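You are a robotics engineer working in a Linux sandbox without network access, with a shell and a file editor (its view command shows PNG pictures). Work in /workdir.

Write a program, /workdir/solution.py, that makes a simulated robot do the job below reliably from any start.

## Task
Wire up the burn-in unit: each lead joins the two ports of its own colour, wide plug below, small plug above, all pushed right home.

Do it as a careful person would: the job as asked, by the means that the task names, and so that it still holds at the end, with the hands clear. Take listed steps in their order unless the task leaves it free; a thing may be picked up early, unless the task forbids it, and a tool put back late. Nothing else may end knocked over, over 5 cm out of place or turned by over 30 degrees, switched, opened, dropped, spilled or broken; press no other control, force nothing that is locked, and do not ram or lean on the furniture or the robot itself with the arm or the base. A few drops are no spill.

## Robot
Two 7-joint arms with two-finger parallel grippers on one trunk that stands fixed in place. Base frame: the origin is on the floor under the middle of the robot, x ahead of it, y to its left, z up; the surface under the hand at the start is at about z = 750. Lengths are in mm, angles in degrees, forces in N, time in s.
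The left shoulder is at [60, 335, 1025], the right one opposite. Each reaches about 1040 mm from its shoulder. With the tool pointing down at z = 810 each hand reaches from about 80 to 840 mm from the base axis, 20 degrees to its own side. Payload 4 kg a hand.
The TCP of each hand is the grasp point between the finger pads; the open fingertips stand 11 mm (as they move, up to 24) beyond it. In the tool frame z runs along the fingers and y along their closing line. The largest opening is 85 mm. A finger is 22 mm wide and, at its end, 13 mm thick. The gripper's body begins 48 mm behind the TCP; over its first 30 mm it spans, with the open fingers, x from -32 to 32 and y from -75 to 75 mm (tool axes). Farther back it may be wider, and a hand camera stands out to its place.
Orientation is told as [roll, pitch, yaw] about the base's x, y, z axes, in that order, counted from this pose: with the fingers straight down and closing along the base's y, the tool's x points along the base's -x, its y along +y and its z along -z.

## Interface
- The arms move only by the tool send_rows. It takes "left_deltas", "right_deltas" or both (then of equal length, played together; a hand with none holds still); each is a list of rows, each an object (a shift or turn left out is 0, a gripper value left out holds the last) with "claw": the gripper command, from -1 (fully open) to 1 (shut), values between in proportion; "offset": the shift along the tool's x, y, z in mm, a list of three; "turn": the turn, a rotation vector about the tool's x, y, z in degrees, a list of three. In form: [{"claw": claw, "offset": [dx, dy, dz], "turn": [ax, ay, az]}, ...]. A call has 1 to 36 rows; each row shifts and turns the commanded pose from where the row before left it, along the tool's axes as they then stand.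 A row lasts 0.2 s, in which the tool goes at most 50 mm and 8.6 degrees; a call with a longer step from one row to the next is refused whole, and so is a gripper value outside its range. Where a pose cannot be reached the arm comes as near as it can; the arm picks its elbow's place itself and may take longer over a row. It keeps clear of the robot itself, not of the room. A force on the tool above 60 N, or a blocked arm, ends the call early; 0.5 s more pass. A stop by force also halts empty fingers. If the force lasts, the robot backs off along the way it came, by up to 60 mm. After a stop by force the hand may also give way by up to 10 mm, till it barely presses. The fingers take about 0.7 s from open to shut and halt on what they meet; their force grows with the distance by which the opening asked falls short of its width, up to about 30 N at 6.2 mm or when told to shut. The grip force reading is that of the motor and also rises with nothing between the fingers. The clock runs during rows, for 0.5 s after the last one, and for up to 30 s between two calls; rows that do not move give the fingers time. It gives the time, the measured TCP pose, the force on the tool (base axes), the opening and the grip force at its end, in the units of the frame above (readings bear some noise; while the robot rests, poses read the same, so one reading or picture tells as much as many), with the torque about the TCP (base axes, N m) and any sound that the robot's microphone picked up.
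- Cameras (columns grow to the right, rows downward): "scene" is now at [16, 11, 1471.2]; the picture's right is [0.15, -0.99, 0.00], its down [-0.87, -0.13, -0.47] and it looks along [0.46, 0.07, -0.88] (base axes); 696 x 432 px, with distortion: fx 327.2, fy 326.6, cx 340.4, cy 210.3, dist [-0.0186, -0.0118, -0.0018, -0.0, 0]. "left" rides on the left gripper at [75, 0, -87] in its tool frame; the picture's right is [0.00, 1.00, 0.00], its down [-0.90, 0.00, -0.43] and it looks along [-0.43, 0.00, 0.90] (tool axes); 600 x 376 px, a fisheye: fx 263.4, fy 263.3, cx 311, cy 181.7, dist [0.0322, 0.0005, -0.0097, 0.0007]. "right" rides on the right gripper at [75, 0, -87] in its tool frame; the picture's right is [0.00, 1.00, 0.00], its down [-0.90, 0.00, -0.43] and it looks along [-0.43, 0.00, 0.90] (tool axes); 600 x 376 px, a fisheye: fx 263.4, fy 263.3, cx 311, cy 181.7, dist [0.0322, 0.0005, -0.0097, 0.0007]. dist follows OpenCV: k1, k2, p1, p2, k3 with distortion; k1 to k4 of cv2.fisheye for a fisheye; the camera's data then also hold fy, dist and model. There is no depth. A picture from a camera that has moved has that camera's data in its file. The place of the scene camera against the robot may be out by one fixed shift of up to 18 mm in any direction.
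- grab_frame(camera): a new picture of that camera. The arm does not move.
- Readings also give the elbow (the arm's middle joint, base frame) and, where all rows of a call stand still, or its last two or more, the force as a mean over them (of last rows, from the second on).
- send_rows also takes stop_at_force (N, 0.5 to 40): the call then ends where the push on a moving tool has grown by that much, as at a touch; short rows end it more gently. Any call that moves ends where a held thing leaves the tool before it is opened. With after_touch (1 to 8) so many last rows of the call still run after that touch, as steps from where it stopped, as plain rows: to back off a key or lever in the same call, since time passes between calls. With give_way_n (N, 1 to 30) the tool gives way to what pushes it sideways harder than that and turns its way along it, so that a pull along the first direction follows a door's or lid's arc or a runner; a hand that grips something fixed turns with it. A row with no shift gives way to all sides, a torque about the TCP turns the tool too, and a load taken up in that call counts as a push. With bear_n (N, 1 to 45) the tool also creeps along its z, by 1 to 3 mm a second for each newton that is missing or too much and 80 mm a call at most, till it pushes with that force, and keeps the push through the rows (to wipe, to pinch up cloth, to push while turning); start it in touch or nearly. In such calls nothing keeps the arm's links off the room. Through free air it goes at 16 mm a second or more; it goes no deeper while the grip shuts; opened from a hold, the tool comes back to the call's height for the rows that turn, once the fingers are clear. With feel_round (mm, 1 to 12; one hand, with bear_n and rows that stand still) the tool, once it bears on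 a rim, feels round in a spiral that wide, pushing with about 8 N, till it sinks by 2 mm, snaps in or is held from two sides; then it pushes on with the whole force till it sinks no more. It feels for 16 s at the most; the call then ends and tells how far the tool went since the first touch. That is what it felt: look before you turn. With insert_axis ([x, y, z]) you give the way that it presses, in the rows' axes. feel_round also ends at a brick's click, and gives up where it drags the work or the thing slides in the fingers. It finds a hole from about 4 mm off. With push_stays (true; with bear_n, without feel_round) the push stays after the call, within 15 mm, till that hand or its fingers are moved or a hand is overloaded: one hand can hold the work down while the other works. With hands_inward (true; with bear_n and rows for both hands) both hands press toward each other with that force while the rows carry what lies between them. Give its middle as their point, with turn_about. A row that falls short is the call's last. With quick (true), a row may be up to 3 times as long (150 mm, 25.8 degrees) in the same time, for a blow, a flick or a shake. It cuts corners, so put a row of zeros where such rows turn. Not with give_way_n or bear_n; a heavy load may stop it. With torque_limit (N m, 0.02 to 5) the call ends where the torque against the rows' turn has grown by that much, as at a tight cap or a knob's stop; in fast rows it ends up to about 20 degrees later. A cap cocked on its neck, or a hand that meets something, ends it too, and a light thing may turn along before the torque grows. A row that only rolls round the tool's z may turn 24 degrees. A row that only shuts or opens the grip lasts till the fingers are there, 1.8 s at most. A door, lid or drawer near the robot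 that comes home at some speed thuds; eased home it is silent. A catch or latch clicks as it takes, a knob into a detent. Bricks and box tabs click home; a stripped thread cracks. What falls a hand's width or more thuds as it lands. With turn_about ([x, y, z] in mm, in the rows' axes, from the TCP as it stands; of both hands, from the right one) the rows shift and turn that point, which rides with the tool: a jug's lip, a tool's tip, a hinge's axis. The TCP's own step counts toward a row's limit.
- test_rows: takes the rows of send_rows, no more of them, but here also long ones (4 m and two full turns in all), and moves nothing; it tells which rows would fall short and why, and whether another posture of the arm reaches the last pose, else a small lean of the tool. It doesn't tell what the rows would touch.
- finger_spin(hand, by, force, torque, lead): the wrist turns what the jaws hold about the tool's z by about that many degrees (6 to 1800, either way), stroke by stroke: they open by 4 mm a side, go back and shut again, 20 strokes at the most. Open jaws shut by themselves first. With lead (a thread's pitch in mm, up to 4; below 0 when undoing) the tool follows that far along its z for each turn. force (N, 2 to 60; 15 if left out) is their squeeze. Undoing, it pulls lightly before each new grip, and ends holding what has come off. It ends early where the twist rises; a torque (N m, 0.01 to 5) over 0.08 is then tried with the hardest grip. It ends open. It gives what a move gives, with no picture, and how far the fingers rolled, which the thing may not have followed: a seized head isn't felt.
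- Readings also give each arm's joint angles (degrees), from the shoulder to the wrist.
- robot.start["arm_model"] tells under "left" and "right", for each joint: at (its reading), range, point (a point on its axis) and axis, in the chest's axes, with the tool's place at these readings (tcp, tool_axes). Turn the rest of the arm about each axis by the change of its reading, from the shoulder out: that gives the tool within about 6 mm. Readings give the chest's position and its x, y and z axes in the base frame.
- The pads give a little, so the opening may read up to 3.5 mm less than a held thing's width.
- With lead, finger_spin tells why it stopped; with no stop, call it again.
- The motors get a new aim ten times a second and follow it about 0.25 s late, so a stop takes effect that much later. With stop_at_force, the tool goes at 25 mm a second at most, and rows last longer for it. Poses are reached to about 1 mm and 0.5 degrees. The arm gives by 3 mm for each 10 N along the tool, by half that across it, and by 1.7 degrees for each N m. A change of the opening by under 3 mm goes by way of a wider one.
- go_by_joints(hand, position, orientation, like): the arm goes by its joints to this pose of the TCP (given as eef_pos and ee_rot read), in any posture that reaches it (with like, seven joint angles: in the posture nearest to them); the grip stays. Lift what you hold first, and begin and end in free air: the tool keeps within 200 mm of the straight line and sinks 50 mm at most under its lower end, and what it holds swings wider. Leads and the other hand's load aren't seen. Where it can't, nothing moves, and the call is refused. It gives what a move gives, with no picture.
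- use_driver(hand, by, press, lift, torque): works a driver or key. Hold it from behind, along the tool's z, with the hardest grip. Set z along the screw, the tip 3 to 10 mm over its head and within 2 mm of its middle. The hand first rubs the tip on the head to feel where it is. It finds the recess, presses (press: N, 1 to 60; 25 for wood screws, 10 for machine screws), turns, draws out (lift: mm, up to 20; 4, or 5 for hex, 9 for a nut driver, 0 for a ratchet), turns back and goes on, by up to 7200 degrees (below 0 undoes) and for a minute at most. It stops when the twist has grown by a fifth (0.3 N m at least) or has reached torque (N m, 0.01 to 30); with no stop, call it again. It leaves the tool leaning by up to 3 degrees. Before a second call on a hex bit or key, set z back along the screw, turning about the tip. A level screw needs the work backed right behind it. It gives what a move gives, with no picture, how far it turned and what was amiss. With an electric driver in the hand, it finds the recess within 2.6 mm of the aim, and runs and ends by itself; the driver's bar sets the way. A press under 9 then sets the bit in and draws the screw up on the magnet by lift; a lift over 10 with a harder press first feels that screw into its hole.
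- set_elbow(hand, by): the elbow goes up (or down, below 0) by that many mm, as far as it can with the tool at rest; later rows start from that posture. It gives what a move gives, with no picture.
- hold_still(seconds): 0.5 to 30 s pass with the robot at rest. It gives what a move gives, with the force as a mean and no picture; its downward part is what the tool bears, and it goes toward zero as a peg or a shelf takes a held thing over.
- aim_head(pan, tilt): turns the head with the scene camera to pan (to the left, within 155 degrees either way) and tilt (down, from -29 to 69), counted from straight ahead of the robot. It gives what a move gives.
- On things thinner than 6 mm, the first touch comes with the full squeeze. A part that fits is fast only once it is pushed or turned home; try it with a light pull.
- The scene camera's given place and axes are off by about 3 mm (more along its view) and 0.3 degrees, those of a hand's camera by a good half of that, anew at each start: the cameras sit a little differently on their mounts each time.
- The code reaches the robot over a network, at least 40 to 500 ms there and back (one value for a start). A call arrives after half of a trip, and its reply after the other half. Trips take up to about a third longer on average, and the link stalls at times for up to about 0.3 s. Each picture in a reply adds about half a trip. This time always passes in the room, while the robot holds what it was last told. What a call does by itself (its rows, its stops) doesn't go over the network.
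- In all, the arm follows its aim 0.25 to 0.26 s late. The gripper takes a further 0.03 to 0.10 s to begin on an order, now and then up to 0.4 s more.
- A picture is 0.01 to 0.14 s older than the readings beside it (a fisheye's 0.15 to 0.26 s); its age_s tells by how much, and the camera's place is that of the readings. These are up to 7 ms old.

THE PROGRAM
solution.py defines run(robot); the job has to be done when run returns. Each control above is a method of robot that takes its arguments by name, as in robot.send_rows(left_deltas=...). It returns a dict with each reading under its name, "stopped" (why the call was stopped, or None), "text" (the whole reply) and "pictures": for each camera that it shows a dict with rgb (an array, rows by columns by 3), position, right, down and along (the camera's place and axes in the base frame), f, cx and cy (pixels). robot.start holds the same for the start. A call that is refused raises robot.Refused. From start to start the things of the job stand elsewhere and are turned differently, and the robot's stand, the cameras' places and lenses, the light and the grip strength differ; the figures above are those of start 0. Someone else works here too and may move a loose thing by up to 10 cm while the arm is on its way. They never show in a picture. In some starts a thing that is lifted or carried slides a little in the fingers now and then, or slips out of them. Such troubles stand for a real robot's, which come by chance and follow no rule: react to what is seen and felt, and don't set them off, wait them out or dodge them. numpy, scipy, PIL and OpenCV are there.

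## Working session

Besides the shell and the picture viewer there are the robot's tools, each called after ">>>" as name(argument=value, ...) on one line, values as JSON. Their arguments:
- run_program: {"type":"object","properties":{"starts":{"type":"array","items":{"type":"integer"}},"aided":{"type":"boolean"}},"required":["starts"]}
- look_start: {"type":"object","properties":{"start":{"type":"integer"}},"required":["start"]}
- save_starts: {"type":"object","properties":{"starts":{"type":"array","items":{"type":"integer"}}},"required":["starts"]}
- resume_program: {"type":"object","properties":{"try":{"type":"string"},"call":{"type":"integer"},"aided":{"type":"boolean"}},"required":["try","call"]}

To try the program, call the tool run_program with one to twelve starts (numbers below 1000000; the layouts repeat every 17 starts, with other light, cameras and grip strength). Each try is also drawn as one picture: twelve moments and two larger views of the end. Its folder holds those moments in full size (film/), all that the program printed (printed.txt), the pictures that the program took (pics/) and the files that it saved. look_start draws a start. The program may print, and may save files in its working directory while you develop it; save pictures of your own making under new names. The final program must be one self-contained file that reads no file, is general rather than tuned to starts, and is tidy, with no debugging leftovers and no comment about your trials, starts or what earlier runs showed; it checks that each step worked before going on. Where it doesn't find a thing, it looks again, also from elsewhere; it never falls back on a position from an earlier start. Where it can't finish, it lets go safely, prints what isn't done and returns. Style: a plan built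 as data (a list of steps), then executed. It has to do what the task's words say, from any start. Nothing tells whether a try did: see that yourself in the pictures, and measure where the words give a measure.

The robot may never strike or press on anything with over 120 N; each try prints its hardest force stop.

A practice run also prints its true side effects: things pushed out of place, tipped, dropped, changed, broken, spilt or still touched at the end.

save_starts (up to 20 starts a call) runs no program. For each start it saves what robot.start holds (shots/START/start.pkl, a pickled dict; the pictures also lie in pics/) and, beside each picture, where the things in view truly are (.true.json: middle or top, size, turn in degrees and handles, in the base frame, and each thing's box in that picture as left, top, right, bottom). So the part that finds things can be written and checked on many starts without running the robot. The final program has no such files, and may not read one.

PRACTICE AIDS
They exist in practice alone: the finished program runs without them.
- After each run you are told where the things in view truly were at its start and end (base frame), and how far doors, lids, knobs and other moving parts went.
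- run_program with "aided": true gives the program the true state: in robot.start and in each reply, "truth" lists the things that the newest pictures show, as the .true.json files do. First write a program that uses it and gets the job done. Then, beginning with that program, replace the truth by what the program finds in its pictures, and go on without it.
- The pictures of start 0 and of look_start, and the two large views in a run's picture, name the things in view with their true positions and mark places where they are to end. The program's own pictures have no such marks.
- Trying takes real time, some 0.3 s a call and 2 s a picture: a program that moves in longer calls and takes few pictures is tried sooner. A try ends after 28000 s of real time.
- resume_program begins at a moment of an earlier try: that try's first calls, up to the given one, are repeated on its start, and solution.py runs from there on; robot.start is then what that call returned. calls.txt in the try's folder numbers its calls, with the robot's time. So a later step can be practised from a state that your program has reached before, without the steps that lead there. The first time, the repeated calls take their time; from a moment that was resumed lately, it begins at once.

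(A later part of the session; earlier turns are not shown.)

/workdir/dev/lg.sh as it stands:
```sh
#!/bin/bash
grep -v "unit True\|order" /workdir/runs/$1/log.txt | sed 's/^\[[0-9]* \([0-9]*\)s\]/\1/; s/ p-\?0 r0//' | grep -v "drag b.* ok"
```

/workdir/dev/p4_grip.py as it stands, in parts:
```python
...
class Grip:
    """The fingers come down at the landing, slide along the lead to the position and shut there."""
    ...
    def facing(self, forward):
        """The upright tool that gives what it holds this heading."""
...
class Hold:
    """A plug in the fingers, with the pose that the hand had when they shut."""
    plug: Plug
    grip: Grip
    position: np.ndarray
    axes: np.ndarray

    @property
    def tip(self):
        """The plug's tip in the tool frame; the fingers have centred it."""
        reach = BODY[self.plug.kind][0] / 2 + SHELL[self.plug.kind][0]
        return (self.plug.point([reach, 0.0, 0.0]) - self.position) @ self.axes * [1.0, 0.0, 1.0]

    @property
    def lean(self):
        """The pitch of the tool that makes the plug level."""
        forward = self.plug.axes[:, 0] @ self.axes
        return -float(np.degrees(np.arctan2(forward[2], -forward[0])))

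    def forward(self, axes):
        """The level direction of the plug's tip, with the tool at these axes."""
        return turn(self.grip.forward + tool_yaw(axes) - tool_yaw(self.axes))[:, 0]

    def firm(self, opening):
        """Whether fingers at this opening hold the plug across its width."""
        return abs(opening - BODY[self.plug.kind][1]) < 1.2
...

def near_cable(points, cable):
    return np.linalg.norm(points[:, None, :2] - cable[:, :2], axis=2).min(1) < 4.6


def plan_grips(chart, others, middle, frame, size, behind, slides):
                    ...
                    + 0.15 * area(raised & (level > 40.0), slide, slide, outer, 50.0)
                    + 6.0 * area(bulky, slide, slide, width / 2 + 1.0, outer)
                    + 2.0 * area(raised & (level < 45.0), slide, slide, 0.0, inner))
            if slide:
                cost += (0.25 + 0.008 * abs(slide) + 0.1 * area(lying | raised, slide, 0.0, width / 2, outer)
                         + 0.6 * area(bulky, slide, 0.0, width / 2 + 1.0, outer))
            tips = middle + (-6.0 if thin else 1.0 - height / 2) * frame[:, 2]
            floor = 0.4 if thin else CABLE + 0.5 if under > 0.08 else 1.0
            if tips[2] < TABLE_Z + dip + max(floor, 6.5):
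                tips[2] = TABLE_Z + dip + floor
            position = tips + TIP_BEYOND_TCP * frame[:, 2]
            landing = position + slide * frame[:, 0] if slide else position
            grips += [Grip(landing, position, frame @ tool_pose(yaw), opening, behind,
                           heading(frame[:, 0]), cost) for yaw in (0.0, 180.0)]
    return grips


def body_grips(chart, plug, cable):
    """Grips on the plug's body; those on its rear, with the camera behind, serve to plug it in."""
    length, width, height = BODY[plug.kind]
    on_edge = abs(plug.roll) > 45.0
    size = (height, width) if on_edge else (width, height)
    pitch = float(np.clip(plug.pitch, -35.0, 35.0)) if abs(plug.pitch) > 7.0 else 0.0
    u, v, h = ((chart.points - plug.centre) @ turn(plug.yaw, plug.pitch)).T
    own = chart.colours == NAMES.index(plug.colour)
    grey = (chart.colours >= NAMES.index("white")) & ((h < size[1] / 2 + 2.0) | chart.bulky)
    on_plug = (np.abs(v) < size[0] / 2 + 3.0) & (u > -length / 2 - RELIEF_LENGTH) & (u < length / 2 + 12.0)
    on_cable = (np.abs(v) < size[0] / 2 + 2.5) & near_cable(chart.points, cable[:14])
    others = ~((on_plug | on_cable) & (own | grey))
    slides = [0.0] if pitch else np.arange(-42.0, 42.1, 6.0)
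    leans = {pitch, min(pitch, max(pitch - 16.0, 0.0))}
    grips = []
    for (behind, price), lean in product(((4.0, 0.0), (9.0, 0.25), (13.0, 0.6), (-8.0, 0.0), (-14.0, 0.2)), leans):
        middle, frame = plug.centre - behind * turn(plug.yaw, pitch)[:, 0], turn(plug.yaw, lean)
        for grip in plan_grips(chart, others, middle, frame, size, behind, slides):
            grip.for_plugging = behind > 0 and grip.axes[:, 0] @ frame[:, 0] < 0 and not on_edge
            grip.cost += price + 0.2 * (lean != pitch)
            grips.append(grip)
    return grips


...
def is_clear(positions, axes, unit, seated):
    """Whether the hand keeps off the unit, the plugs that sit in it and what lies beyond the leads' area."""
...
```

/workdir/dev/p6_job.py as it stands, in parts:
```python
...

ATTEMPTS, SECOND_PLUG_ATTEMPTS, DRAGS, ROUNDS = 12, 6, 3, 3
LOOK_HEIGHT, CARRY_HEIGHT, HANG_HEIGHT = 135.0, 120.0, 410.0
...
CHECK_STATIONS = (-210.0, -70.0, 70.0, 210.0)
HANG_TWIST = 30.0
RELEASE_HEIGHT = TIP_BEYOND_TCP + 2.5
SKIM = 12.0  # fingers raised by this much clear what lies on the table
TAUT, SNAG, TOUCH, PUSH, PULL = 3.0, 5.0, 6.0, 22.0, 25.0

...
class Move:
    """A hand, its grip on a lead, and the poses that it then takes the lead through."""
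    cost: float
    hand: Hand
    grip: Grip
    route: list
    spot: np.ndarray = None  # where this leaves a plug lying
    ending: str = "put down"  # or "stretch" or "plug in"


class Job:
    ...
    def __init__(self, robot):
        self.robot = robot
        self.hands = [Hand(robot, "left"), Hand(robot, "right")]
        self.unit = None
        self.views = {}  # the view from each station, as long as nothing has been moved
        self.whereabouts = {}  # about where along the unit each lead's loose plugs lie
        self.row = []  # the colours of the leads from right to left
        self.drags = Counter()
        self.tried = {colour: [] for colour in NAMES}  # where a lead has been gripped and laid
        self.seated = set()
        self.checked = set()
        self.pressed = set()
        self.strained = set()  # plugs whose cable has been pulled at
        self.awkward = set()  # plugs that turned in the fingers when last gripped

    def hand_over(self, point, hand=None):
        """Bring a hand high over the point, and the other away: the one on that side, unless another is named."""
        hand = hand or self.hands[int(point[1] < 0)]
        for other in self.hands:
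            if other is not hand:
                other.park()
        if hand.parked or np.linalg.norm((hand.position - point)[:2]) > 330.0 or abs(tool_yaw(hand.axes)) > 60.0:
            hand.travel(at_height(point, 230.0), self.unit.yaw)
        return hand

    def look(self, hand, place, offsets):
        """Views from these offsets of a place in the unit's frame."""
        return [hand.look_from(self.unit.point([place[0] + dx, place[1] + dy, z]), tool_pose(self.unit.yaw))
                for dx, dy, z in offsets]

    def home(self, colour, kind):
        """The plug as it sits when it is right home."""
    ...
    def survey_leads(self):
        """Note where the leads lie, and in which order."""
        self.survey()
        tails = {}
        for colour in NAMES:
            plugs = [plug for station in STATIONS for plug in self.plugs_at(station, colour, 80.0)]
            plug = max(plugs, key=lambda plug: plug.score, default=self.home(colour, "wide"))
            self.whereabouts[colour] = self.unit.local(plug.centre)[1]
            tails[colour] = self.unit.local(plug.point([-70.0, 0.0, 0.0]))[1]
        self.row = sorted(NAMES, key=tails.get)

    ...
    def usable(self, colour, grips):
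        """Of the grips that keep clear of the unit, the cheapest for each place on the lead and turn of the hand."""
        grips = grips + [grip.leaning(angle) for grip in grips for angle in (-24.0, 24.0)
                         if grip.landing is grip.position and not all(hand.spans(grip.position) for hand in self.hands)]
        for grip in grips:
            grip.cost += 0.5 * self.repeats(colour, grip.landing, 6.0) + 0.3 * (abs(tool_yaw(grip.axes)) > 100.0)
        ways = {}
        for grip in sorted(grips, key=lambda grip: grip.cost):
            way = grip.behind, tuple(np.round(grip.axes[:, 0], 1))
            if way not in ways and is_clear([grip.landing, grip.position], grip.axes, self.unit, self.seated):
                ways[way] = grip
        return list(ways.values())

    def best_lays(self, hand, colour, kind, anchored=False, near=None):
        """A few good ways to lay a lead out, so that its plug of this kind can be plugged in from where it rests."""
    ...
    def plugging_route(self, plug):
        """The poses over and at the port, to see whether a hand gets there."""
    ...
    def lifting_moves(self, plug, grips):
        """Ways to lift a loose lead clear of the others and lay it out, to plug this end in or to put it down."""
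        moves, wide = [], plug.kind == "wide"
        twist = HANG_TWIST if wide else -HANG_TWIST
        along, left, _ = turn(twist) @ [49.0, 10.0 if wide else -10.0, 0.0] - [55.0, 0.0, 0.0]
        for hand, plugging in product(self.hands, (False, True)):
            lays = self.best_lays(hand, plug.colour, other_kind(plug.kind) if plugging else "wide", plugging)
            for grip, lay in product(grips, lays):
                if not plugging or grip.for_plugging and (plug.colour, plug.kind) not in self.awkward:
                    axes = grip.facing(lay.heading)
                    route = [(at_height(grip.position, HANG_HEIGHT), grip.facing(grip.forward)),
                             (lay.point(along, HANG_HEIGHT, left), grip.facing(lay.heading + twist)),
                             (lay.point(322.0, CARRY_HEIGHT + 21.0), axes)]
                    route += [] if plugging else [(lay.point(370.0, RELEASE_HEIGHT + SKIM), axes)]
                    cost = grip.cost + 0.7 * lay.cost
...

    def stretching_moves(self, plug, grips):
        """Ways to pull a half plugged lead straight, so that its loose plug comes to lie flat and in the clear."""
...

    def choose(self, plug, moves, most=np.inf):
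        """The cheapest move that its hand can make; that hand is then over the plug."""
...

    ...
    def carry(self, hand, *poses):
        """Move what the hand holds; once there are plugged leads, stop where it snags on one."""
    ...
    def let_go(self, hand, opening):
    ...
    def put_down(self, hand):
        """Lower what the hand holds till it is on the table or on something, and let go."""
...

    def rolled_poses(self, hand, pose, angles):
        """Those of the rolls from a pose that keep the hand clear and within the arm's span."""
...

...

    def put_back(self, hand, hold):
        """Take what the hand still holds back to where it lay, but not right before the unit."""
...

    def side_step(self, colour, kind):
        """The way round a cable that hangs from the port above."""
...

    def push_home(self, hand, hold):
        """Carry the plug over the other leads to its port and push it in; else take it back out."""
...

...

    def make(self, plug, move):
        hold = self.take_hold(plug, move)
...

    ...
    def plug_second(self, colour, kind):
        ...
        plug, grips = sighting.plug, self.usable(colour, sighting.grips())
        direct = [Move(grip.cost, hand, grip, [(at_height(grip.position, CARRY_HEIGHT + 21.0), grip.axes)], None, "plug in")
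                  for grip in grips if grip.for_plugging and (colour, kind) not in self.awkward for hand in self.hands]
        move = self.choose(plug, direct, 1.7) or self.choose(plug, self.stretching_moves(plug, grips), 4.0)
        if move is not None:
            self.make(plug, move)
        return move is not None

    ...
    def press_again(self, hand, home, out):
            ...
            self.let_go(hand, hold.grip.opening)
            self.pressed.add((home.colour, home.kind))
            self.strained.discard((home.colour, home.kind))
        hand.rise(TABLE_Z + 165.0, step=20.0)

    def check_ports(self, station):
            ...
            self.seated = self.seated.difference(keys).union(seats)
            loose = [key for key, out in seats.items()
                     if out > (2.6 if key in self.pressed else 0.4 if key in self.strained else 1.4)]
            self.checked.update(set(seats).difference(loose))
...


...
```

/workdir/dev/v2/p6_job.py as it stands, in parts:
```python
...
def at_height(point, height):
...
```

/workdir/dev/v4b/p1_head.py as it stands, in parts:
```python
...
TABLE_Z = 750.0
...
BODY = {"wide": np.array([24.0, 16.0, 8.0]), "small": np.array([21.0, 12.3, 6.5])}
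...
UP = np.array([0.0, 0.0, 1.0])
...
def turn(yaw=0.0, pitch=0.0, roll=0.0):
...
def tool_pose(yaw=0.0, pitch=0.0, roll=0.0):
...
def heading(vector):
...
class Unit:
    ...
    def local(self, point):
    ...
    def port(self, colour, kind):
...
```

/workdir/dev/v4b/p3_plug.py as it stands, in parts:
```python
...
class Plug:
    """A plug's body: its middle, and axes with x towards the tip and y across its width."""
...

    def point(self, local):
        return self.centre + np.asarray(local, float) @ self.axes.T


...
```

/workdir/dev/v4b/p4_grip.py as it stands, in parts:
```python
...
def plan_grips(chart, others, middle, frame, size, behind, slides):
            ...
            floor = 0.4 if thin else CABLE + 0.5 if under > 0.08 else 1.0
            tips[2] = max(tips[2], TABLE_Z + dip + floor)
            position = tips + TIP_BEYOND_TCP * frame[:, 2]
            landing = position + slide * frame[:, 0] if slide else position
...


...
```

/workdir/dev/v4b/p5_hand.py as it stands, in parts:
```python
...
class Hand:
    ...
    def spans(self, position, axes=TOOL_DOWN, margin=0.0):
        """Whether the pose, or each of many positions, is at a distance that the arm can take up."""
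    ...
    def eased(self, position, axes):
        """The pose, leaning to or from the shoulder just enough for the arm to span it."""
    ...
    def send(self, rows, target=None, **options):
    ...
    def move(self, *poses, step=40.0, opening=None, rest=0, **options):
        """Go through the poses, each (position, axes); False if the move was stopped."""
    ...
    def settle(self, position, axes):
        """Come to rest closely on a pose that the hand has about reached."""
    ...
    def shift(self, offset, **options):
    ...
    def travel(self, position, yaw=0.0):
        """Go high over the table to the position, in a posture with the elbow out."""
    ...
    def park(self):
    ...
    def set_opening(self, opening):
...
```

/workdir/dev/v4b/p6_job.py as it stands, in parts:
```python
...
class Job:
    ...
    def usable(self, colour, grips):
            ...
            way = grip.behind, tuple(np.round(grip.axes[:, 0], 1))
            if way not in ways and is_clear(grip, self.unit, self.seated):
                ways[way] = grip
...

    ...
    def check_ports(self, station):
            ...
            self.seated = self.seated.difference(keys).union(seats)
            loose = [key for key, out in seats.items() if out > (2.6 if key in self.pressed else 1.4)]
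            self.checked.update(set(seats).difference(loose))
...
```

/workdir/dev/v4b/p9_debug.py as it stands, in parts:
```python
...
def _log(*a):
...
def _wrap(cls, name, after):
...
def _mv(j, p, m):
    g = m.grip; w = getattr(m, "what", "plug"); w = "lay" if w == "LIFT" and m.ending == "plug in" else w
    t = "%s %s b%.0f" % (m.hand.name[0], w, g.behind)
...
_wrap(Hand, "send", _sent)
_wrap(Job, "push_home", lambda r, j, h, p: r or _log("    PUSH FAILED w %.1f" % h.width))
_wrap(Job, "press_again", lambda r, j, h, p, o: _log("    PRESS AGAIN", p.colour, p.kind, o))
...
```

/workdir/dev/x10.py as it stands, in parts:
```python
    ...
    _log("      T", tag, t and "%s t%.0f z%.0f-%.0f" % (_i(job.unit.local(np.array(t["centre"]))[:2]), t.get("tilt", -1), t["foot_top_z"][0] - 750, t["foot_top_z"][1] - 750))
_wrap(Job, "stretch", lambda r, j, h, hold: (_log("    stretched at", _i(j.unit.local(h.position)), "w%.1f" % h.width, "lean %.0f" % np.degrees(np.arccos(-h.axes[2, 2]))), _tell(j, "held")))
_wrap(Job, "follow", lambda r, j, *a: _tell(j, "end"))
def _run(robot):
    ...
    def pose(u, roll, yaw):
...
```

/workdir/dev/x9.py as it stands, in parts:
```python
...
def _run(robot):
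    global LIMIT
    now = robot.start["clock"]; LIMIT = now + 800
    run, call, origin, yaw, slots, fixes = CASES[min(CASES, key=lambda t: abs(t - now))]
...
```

View /workdir/v/a.png

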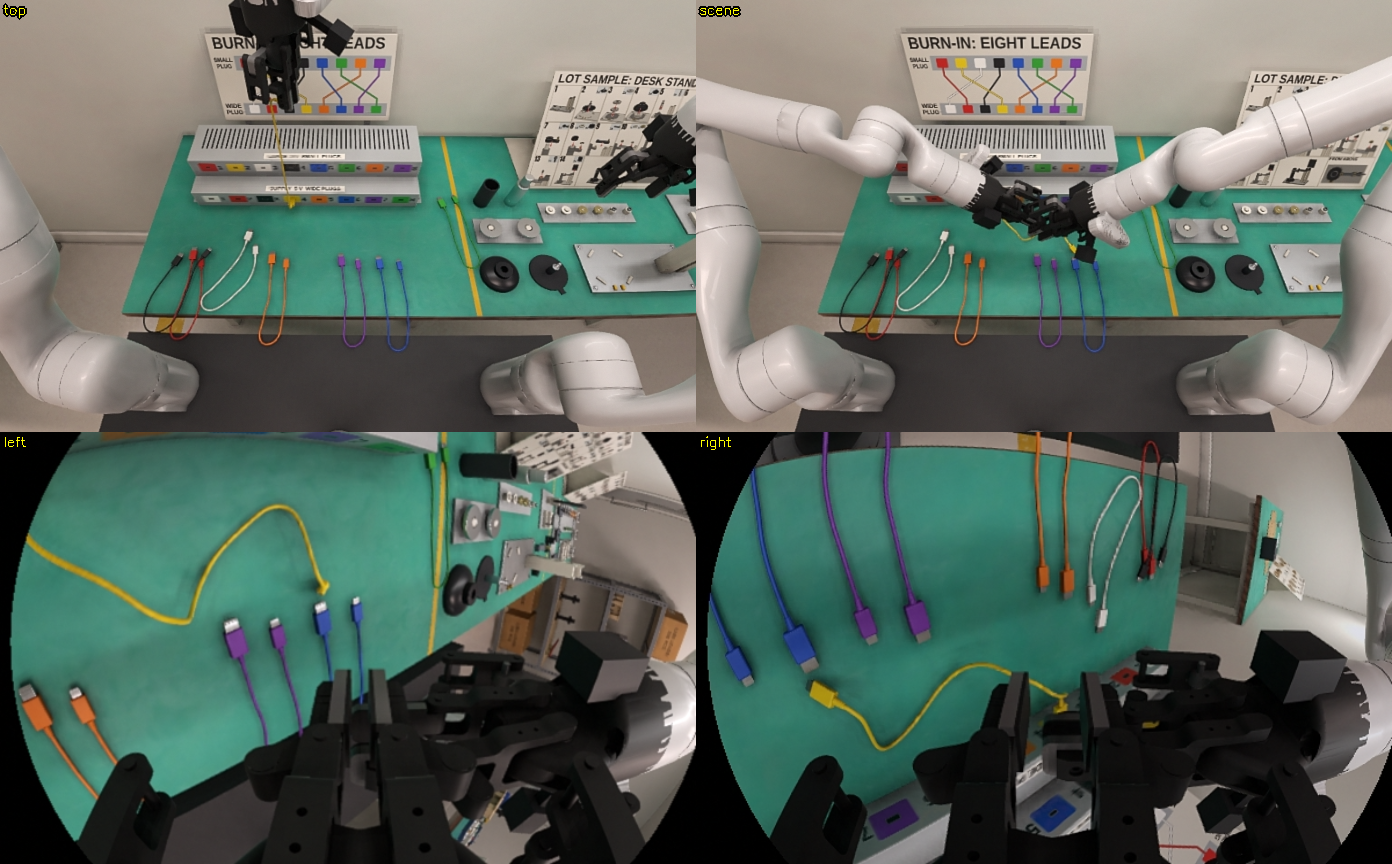

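```bash
cd /workdir; cp dev/v4b/p4_grip.py dev/p4_grip.py; python3 - <<'E'
p='dev/p3_plug.py'; s=open(p).read()
s=s.replace('''    def point(self, local):
        return self.centre + np.asarray(local, float) @ self.axes.T
''','''    @property
    def on_edge(self):
        return abs(self.roll) > 45.0

    @property
    def key(self):
        return self.colour, self.kind

    def point(self, local):
        return self.centre + np.asarray(local, float) @ self.axes.T
''')
open(p,'w').write(s)

p='dev/p4_grip.py'; s=open(p).read()
s=s.replace('''            tips[2] = max(tips[2], TABLE_Z + dip + floor)
''','''            if tips[2] < TABLE_Z + dip + max(floor, 6.5):
                tips[2] = TABLE_Z + dip + floor
''')
a=s.index('    def forward(self, axes):'); b=s.index('def near_cable(')
s=s[:a]+'''    def pose(self, tip, yaw, roll=0.0):
        """The hand's pose that brings the plug's tip to this point, level and with this heading."""
        axes = turn(yaw, 0.0, roll) @ tool_pose(0.0, self.lean)
        return tip - axes @ self.tip, axes

    def edgewise(self, opening):
        """Whether fingers at this opening hold the plug by its flat faces."""
        return abs(opening - BODY[self.plug.kind][2]) < 1.5

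    def across(self, opening):
        """Whether fingers at this opening hold the plug across its width, straight or aslant."""
        _, width, height = BODY[self.plug.kind]
        return width - 1.2 < opening < np.hypot(width, height) + 0.8

    def rolls(self, opening):
        """The rolls of the hand that may set the plug straight, the likeliest first: aslant, it is wider."""
        _, width, height = BODY[self.plug.kind]
        if opening < width + 0.9:
            return [0.0]
        slant = np.degrees(np.arctan(height / width) - np.arccos(min(opening / np.hypot(width, height), 1.0)))
        back = -1.0 if self.plug.roll > 0.0 else 1.0
        return [back * slant, -back * slant, 0.0 if slant < 15.0 else back * (slant + 12.0)]


'''+s[b:]
s=s.replace('''    """Grips on the plug's body; those on its rear, with the camera behind, serve to plug it in."""''','''    """Grips on the plug's body. To plug it in, the camera is behind and the fingers take its rear;
    if it stands on edge they take its front, and leave the rear to the other hand."""''')
s=s.replace('''    on_edge = abs(plug.roll) > 45.0
    size = (height, width) if on_edge else''','''    size = (height, width) if plug.on_edge else''')
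s=s.replace('''grip.for_plugging = behind > 0 and grip.axes[:, 0] @ frame[:, 0] < 0 and not on_edge''','''grip.for_plugging = grip.axes[:, 0] @ frame[:, 0] < 0 and (behind < -10.0 if plug.on_edge else behind > 0.0)''')
open(p,'w').write(s)

p='dev/p6_job.py'; s=open(p).read()
s=s.replace('HANG_TWIST = 30.0','HANG_TWIST = 50.0')
s=s.replace('TAUT, SNAG, TOUCH, PUSH, PULL = 3.0, ','SNAG, TOUCH, PUSH, PULL = ')
s=s.replace('is_clear([grip.landing, grip.position], grip.axes, self.unit, self.seated)','is_clear(grip, self.unit, self.seated)')
s=s.replace('''    ending: str = "put down"  # or "stretch" or "plug in"''','''    ending: str = "put down"  # or "plug in", or "hand across" and then plug in''')
s=s.replace('''        self.strained = set()  # plugs whose cable has been pulled at
        self.awkward = set()  # plugs that turned in the fingers when last gripped
''','''        self.felt_on_edge = {}  # for plugs that lay otherwise than they looked
        self.misses = Counter()  # how often a plug did not go in from where it lies
''')
s=s.replace('''            self.strained.discard((home.colour, home.kind))
''','')
s=s.replace('''            loose = [key for key, out in seats.items()
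                     if out > (2.6 if key in self.pressed else 0.4 if key in self.strained else 1.4)]''','''            loose = [key for key, out in seats.items() if out > (2.6 if key in self.pressed else 1.4)]''')
s=s.replace('self.pressed.add((home.colour, home.kind))','self.pressed.add(home.key)')
s=s.replace('''    def look(self, hand, place, offsets):''','''    def other_hand(self, hand):
        return self.hands[hand is self.hands[0]]

    def look(self, hand, place, offsets):''')
s=s.replace('''        for other in self.hands:
            if other is not hand:
                other.park()
''','''        self.other_hand(hand).park()
''')
s=s.replace('''                self.whereabouts[colour] = self.unit.local(plug.centre)[1]
                chart =''','''                if plug.on_edge != self.felt_on_edge.get(plug.key, plug.on_edge):
                    plug.axes = turn(plug.yaw, plug.pitch, np.sign(plug.roll + 1e-6) * (30.0 if plug.on_edge else 90.0))
                self.whereabouts[colour] = self.unit.local(plug.centre)[1]
                chart =''')
s=s.replace('''if not plugging or grip.for_plugging and (plug.colour, plug.kind) not in self.awkward:''','''if not plugging or grip.for_plugging and not plug.on_edge and self.misses[plug.key] < MISSES:''')
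s=s.replace('ATTEMPTS, SECOND_PLUG_ATTEMPTS, DRAGS, ROUNDS = 12, 6, 3, 3','ATTEMPTS, SECOND_PLUG_ATTEMPTS, MISSES, DRAGS, ROUNDS = 14, 7, 2, 3, 3')
a=s.index('    def stretching_moves('); b=s.index('    def choose(')
s=s[:a]+'''    def meeting_point(self, plug):
        """Where the plug's tip is to be when it passes from one hand to the other."""
        x, y, z = self.unit.point([-110.0, self.unit.local(self.unit.port(*plug.key))[1], 150.0])
        return np.array([x, np.clip(y, -200.0, 200.0), z])

    def plugging_moves(self, plug, grips):
        """Ways to take the loose plug of a half plugged lead straight to its port."""
        moves = []
        for grip, hand in product(grips, self.hands):
            if not grip.for_plugging or self.misses[plug.key] >= MISSES:
                continue
            lifted = at_height(grip.position, CARRY_HEIGHT + 21.0), grip.axes
            if not plug.on_edge:
                moves.append(Move(grip.cost, hand, grip, [lifted], None, "plug in"))
            elif all(self.other_hand(hand).spans(*pose) for pose in self.plugging_route(plug)):
                offer = Hold(plug, grip, grip.position, grip.axes).pose(self.meeting_point(plug), 0.0, -45.0 * hand.side)
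                moves.append(Move(grip.cost, hand, grip, [lifted, offer], None, "hand across"))
        return moves

    def stretching_moves(self, plug, grips):
        """Ways to draw a half plugged lead out straight, so that its loose plug comes to lie in the clear."""
        moves = []
        for hand in self.hands:
            for grip, lay in product(grips, self.best_lays(hand, plug.colour, plug.kind, True, plug.centre)):
                axes, far = grip.facing(lay.heading + 180.0), np.linalg.norm(lay.spot - plug.centre) > 120.0
                height = grip.position[2] - TABLE_Z + (90.0 if far else 25.0)
                route = [(at_height(grip.position, height), grip.axes), (lay.point(grip.behind + 20.0, height), axes),
                         (lay.point(grip.behind, RELEASE_HEIGHT + SKIM), axes)]
                cost = grip.cost + 0.7 * lay.cost + max(grip.behind, 0.0) / 100.0
                moves.append(Move(cost, hand, grip, [hand.eased(*pose) for pose in route], lay.spot))
        return moves

'''+s[b:]
a=s.index('    def rolled_poses('); b=s.index('    def put_back(self')
s=s[:a]+s[b:]
a=s.index('    def push_home('); b=s.index('    def make(')
s=s[:a]+'''    def push_home(self, hand, hold, roll):
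        """Carry the plug over the other leads to its port and push it in; else take it back out."""
        inward = self.unit.inward
        mouth, axes = hold.pose(self.unit.port(*hold.plug.key), self.unit.yaw, roll)
        entry = mouth - 14.0 * inward + self.side_step(*hold.plug.key)
        height = CARRY_HEIGHT + hold.tip[2]
        if not (hold.across(hand.width) and self.carry(hand, (at_height(entry, height), axes))):
            return False
        hand.sounds = ""
        way_in = (entry, axes), (mouth - 6.0 * inward, axes)
        if any(hold.across(hand.width) and self.carry(hand, *way_in) for _ in range(2)):
            hand.settle(mouth - 6.0 * inward, axes)
            if hold.across(hand.width):
                hand.move((mouth + 34.0 * inward, axes), step=2.0, stop_at_force=PUSH)
            if "snap" not in hand.sounds and hold.across(hand.width):
                hand.send([{}, {}], bear_n=PUSH, feel_round=5.0, insert_axis=(inward @ hand.axes).tolist())
            if "snap" in hand.sounds:
                return True
            hand.shift(-20.0 * inward, step=5.0)
        self.carry(hand, (at_height(hand.position, height), axes))
        return False

    def plug_in(self, hand, hold):
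        key = hold.plug.key
        if any(self.push_home(hand, hold, roll) for roll in hold.rolls(hand.width)):
            self.let_go(hand, BODY[hold.plug.kind][1] + 10.0)
            self.seated.add(key)
            self.pressed.discard(key)
        else:
            self.misses[key] += 1
            self.put_back(hand, hold)

    def hand_across(self, giver, hold):
        """Let the other hand take, across its width, a plug that is held out by its flat faces, and plug it in."""
        taker, meeting = self.other_hand(giver), self.meeting_point(hold.plug)
        flat = Plug(*hold.plug.key, hold.plug.centre, turn(hold.plug.yaw))
        position, axes = flat.point([-12.0, 0.0, 16.0]), tool_pose(flat.yaw)
        grip = Grip(position, position, axes, BODY[flat.kind][1] + 14.0, 12.0, flat.yaw, 0.0)
        taken = Hold(flat, grip, position, axes)
        position, axes = taken.pose(meeting, 0.0, -45.0 * taker.side)
        near = position - 60.0 * axes[:, 2], axes
        giver.settle(*hold.pose(meeting, 0.0, -45.0 * giver.side))
        taker.travel(meeting + [0.0, 260.0 * taker.side, 110.0])
        taker.move(near, step=20.0, opening=grip.opening)
        taker.settle(*near)
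        if hold.edgewise(giver.width) and taker.move((position, axes), step=4.0, stop_at_force=SNAG):
            taker.set_opening(0.0)
        keeper, leaver = (taker, giver) if taken.across(taker.width) else (giver, taker)
        leaver.set_opening(grip.opening)
        leaver.shift(-90.0 * leaver.axes[:, 2], step=12.0)
        leaver.park()
        if keeper is taker:
            self.plug_in(taker, taken)
        else:
            self.misses[flat.key] += 1
            self.put_back(giver, hold)

    def follow(self, hold, move):
        """Take the lead along the route, and at its end put it down or see the plug into its port."""
        hand, plug = move.hand, hold.plug
        edgewise, across = hold.edgewise(hand.width), hold.across(hand.width)
        if not {"put down": True, "plug in": across, "hand across": edgewise}[move.ending]:
            self.misses[plug.key] += plug.key in self.felt_on_edge or not (edgewise or across)
            if edgewise or across:
                self.felt_on_edge[plug.key] = edgewise
            return self.put_down(hand)
        forward = turn(hold.grip.forward)[:, 0]
        if not self.carry(hand, (hand.position - 10.0 * forward + 4.0 * UP, hand.axes), *move.route):
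            return self.put_back(hand, hold)
        if move.spot is not None:
            for key in product([plug.colour], BODY):
                self.felt_on_edge.pop(key, None)
                self.misses[key] *= key == plug.key and move.ending == "plug in"
            self.tried[plug.colour].append(move.spot)
            self.whereabouts[plug.colour] = self.unit.local(move.spot)[1]
        if move.ending == "put down":
            self.put_down(hand)
        elif move.ending == "hand across":
            self.hand_across(hand, hold)
        else:
            self.plug_in(hand, hold)

'''+s[b:]
a=s.index('        direct = [Move('); b=s.index('        if move is not None:\n            self.make(plug, move)\n        return move is not None')
s=s[:a]+'''        move = (self.choose(plug, self.plugging_moves(plug, grips), 1.7)
                or self.choose(plug, self.stretching_moves(plug, grips), 4.0))
'''+s[b:]
open(p,'w').write(s)

p='dev/p9_debug.py'; s=open(p).read()
s=s.replace('w = "lay" if w == "LIFT" and m.ending == "plug in" else w','w = "lay" if w == "LIFT" and m.ending == "plug in" else "HANDOVER" if m.ending == "hand across" else w')
s=s.replace('''_wrap(Job, "push_home", lambda r, j, h, p: r or _log("    PUSH FAILED w %.1f" % h.width))''','''_wrap(Job, "push_home", lambda r, j, h, p, roll: (r and not roll) or _log("    PUSH", "ok" if r else "FAILED", "roll %.0f w %.1f" % (roll, h.width)))''')
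open(p,'w').write(s)
s=open('dev/x9.py').read()
a=s.index('_wrap(Job, "stretch"'); b=s.index('_wrap(Job, "follow"')
s=s[:a]+s[b:]
s=s.replace('now + 800','now + 450')
open('dev/x9.py','w').write(s)
open('dev/x10.py','w').write('''
_rolls = Hold.rolls
Hold.rolls = lambda self, w: [32.0, 24.0, 17.0, 11.0, 6.0, 0.0] if _rolls(self, w) == [0.0] else _rolls(self, w)
''')
E
dev/build.sh p9_debug.py x9c.py x9.py x10.py && echo built
```

```text
built
```

>>> resume_program(try="022_start60", call=223, aided=true)

```text
start 60: the program ran to its end; ended at 850 s after 194 calls; force stops 0; side effects: none; picture: runs/027_start60/film.png
truly, at the start (base frame, mm): red test lead middle [429.0, 264.0, 752.0]; red wide plug middle [539.0, 289.0, 754.0], turned -87.0 degrees; red small plug middle [541.0, 249.0, 753.0], turned -87.0 degrees; black test lead middle [431.0, 187.0, 752.0]; black wide plug middle [542.0, 211.0, 754.0], turned -88.0 degrees; black small plug middle [543.0, 171.0, 753.0], turned -88.0 degrees; white test lead middle [403.0, 121.0, 752.0]; white wide plug middle [513.0, 93.0, 754.0], turned -114.0 degrees; white small plug middle [497.0, 57.0, 753.0], turned -114.0 degrees; orange test lead middle [377.0, -76.0, 753.0]; orange wide plug middle [478.0, -25.0, 754.0], turned -72.0 degrees; orange small plug middle [488.0, -55.0, 754.0], turned -72.0 degrees; yellow test lead middle [437.0, -109.0, 753.0]; yellow wide plug middle [548.0, -93.0, 754.0], turned -91.0 degrees; yellow small plug middle [548.0, -133.0, 753.0], turned -91.0 degrees; purple test lead middle [445.0, -189.0, 752.0]
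truly, at the end (base frame, mm): red test lead middle [318.0, 266.0, 751.0]; red wide plug middle [434.0, 283.0, 754.0], turned -90.0 degrees; red small plug middle [424.0, 244.0, 753.0], turned -90.0 degrees; black test lead middle [364.0, 180.0, 752.0]; black wide plug middle [480.0, 203.0, 754.0], turned -85.0 degrees; black small plug middle [471.0, 167.0, 753.0], turned -84.0 degrees; white test lead middle [328.0, 80.0, 751.0]; white wide plug middle [428.0, 107.0, 754.0], turned -91.0 degrees; white small plug middle [449.0, 66.0, 753.0], turned -90.0 degrees; orange test lead middle [523.0, 115.0, 776.0]; orange wide plug middle [524.0, 219.0, 754.0], turned -155.0 degrees; orange small plug middle [582.0, 184.0, 756.0], turned -29.0 degrees; yellow test lead middle [485.0, 87.0, 764.0]; yellow wide plug middle [582.0, -25.0, 782.0], turned -90.0 degrees; yellow small plug middle [486.0, 251.0, 754.0], turned 162.0 degrees; purple test lead middle [365.0, -184.0, 752.0]
time limit; seated 1
```

>>> resume_program(try="022_start68", call=240, aided=true)

```text
start 68: the program ran to its end; ended at 661 s after 91 calls; force stops 0; side effects: none; picture: runs/028_start68/film.png
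truly, at the start (base frame, mm): red test lead middle [240.0, 340.0, 752.0]; red wide plug middle [352.0, 356.0, 754.0], turned -92.0 degrees; red small plug middle [351.0, 316.0, 753.0], turned -92.0 degrees; black test lead middle [335.0, 345.0, 754.0]; black wide plug middle [447.0, 325.0, 754.0], turned -113.0 degrees; black small plug middle [431.0, 289.0, 753.0], turned -113.0 degrees; white test lead middle [331.0, 196.0, 752.0]; white wide plug middle [435.0, 229.0, 754.0], turned -75.0 degrees; white small plug middle [446.0, 190.0, 753.0], turned -75.0 degrees; orange test lead middle [284.0, 146.0, 752.0]; orange wide plug middle [395.0, 168.0, 754.0], turned -89.0 degrees; orange small plug middle [396.0, 128.0, 753.0], turned -89.0 degrees; yellow test lead middle [296.0, 58.0, 752.0]; yellow wide plug middle [404.0, 94.0, 754.0], turned -82.0 degrees; yellow small plug middle [410.0, 54.0, 753.0], turned -82.0 degrees; purple test lead middle [256.0, -46.0, 752.0]
truly, at the end (base frame, mm): red test lead middle [227.0, 342.0, 751.0]; red wide plug middle [347.0, 357.0, 754.0], turned -87.0 degrees; red small plug middle [327.0, 334.0, 753.0], turned -77.0 degrees; black test lead middle [235.0, 388.0, 754.0]; black wide plug middle [332.0, 392.0, 754.0], turned -113.0 degrees; black small plug middle [349.0, 325.0, 756.0], turned -119.0 degrees; white test lead middle [280.0, 255.0, 752.0]; white wide plug middle [400.0, 230.0, 754.0], turned -100.0 degrees; white small plug middle [361.0, 208.0, 753.0], turned -84.0 degrees; orange test lead middle [221.0, 147.0, 751.0]; orange wide plug middle [339.0, 164.0, 754.0], turned -89.0 degrees; orange small plug middle [326.0, 129.0, 753.0], turned -88.0 degrees; yellow test lead middle [426.0, 214.0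, 794.0]; yellow wide plug middle [482.0, 125.0, 782.0], turned -90.0 degrees; yellow small plug middle [537.0, 265.0, 842.0], turned -90.0 degrees; purple test lead middle [218.0, -31.0, 751.0]
022_start68 240 [('yellow', 'small'), ('yellow', 'wide')]
```

```bash
cd /workdir; dev/lg.sh 027_start60 | cut -c1-200;  dev/lg.sh 028_start68 | cut -c1-200
```

```text
407 022_start60 223 {('yellow', 'wide')} ['yellow']
407       T start (-113,298) t85 z-1-15
419 ex1 yel s (-114,295,9) y72 p7 r79 NO MOVE 1 1.7
461 ex1 yel s (-114,295,9) y72 p7 r79 | l STRETCH b-8 sl18 c0.5 >(-90,345) h100 C1.9 ok w6.8
472       T end (-101,321) t88 z0-15
485 ex2 yel s (-103,318,8) y66 p5 r68 NO MOVE 1 1.7
527 ex2 yel s (-103,318,8) y66 p5 r68 | l STRETCH b26 c0.0 >(-90,345) h100 C1.9 ok w1.9
537       T end (-90,330) t89 z0-14
566 ex3 yel s (-92,328,7) y73 p8 r5 | l plug b4 z2 c0.0 ok w13.5
586     ! l []    (39,178,108) (-2,1,0)
586     push (4.7,-1.6,-2.4)  w 7.0 (-2,1,0) 
590     PUSH FAILED roll -14 w 7.0
590     PUSH FAILED roll 14 w 7.0
590     PUSH FAILED roll 0 w 7.0
608       T end (-100,318) t85 z-1-10
634 ex4 yel s (-101,316,5) y73 p7 r6 | l plug b4 c0.0 ok w13.0
656     ! l []    (34,165,107) (-1,1,-2)
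656     push (4.8,-0.3,-1.2)  w 12.5 (-1,1,-2) 
673     FEEL (624.9,115.1,856.0)  w 12.5 (-8,0,-0) unstopped
676     PUSH FAILED roll 32 w 12.5
684     ! l []    (37,166,110) (1,1,0)
684     push (7.1,-1.5,0.4)  w 12.8 (1,1,0) 
692     ! l []  it sank and bears again, or is held from two sides; the com (40,168,107) (-9,1,-0)
692     FEEL (629.3,109.0,857.4)  w 12.8 (-9,1,-0) 
696     PUSH FAILED roll 24 w 12.8
704     ! l []    (41,169,108) (-2,1,1)
704     push (11.7,-0.8,-2.1)  w 12.8 (-2,1,1) 
712     ! l []  it sank and bears again, or is held from two sides; the com (44,169,109) (-9,1,0)
712     FEEL (633.7,110.0,859.4)  w 12.8 (-9,1,0) 
716     PUSH FAILED roll 17 w 12.8
724     ! l []    (40,170,111) (-2,-0,-0)
724     push (10.0,-1.9,0.7)  w 12.5 (-2,-0,-0) 
742     FEEL (633.8,112.6,859.4)  w 12.5 (-9,-0,-0) unstopped
745     PUSH FAILED roll 11 w 12.5
753     ! l []    (42,172,108) (-1,0,-3)
753     push (12.1,-1.4,-2.7)  w 12.5 (-1,0,-3) 
770     FEEL (631.3,115.0,858.3)  w 12.5 (-8,-0,-1) unstopped
774     PUSH FAILED roll 6 w 12.5
782     ! l []    (42,174,108) (0,0,-0)
782     push (12.4,-1.2,-3.4)  w 12.5 (0,0,-0) 
798     FEEL (632.4,116.7,858.0)  w 12.5 (-8,0,0) unstopped
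802     PUSH FAILED roll 0 w 12.5
820       T end (-103,310) t83 z-1-9
832 ex5 yel s (-105,308,5) y73 p8 r3 NO MOVE 0 1.7
438 022_start68 240 {('yellow', 'wide')} ['yellow']
438       T start (-146,-208) t85 z-1-14
463 ex1 yel s (-145,-205,8) y-101 p8 r-18 NO MOVE 12 1.7
506 ex1 yel s (-145,-205,8) y-101 p8 r-18 | r STRETCH b-8 z2 c0.1 >(-120,-270) h-110 C0.2 ok w13.7
517       T end (-112,-272) t90 z0-14
554 ex2 yel s (-103,-267,3) y-99 | l plug b4 c0.0 ok w12.4
585     ! l []    (35,163,110) (-4,0,0)
585     push (0.9,-0.1,-0.2)  w 12.4 (-4,0,0) 
599     FEEL (523.9,241.7,860.0)  w 12.4 (-8,1,-0) unstopped
603     PUSH FAILED roll 32 w 12.4
610     ! l []    (36,166,112) (-2,-0,0)
610     push (2.0,0.1,0.1)  w 12.4 (-2,-0,0) 
627     FEEL (526.4,254.8,863.7)  w 12.4 (-8,1,-0) unstopped
631     PUSH FAILED roll 24 w 12.4
639     ! l []    (37,169,114) (-2,0,1)
639     push (3.6,0.4,1.4)  w 12.4 (-2,0,1) 
647     ! l []  it sank and bears again, or is held from two sides; the com (38,170,115) (-9,-0,2)
647     FEEL (528.7,258.9,865.5)  w 12.4 (-9,-0,2) 
651     PUSH FAILED roll 17 w 12.4
658     PUSH ok roll 11 w 12.4
660       T end (47,176) t89 z88-96
```

```bash
cd /workdir; ls; ls dev; wc -l dev/p*.py; cat dev/build.sh; ls runs | tail -5
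```

```text
dev
pics
runs
shots
solution.py
start0
v
base.py
build.sh
collect.py
full.py
lg.sh
mk9.py
mont.py
p1_head.py
p2_cal.py
p3_cable.py
p3_floor.py
p3_plug.py
p4_grip.py
p5_hand.py
p6_job.py
p9_debug.py
rect.py
show.py
t_cal.py
t_cal2.py
t_cal3.py
t_ch.py
t_col.py
t_col2.py
t_dim.py
t_fl.py
t_gr.py
t_h.py
t_hang.py
t_in.py
t_in2.py
t_lay.py
t_lay2.py
t_lay3.py
t_mix.py
t_mo.py
t_ov.py
t_ov2.py
t_plug.py
t_smoke.py
t_sp.py
t_sv.py
t_tw.py
t_unit.py
t_z.py
tri.py
v2
v3
v4a
v4b
x1.py
x10.py
x2.py
x3.py
x4.py
x5.py
x6.py
x7.py
x8.py
x9.py
x9c.py
  261 dev/p1_head.py
   52 dev/p2_cal.py
   77 dev/p3_cable.py
   75 dev/p3_floor.py
  213 dev/p3_plug.py
  169 dev/p4_grip.py
  130 dev/p5_hand.py
  650 dev/p6_job.py
  101 dev/p9_debug.py
 1728 total
#!/bin/bash
cd /workdir/dev; cat p1_head.py p2_cal.py p3_plug.py p3_cable.py p3_floor.py p4_grip.py p5_hand.py p6_job.py "$@" > ../solution.py; python3 -c "import sys; sys.path.insert(0,'..'); import solution"
024_start60
025_start68
026_start68
027_start60
028_start68
```

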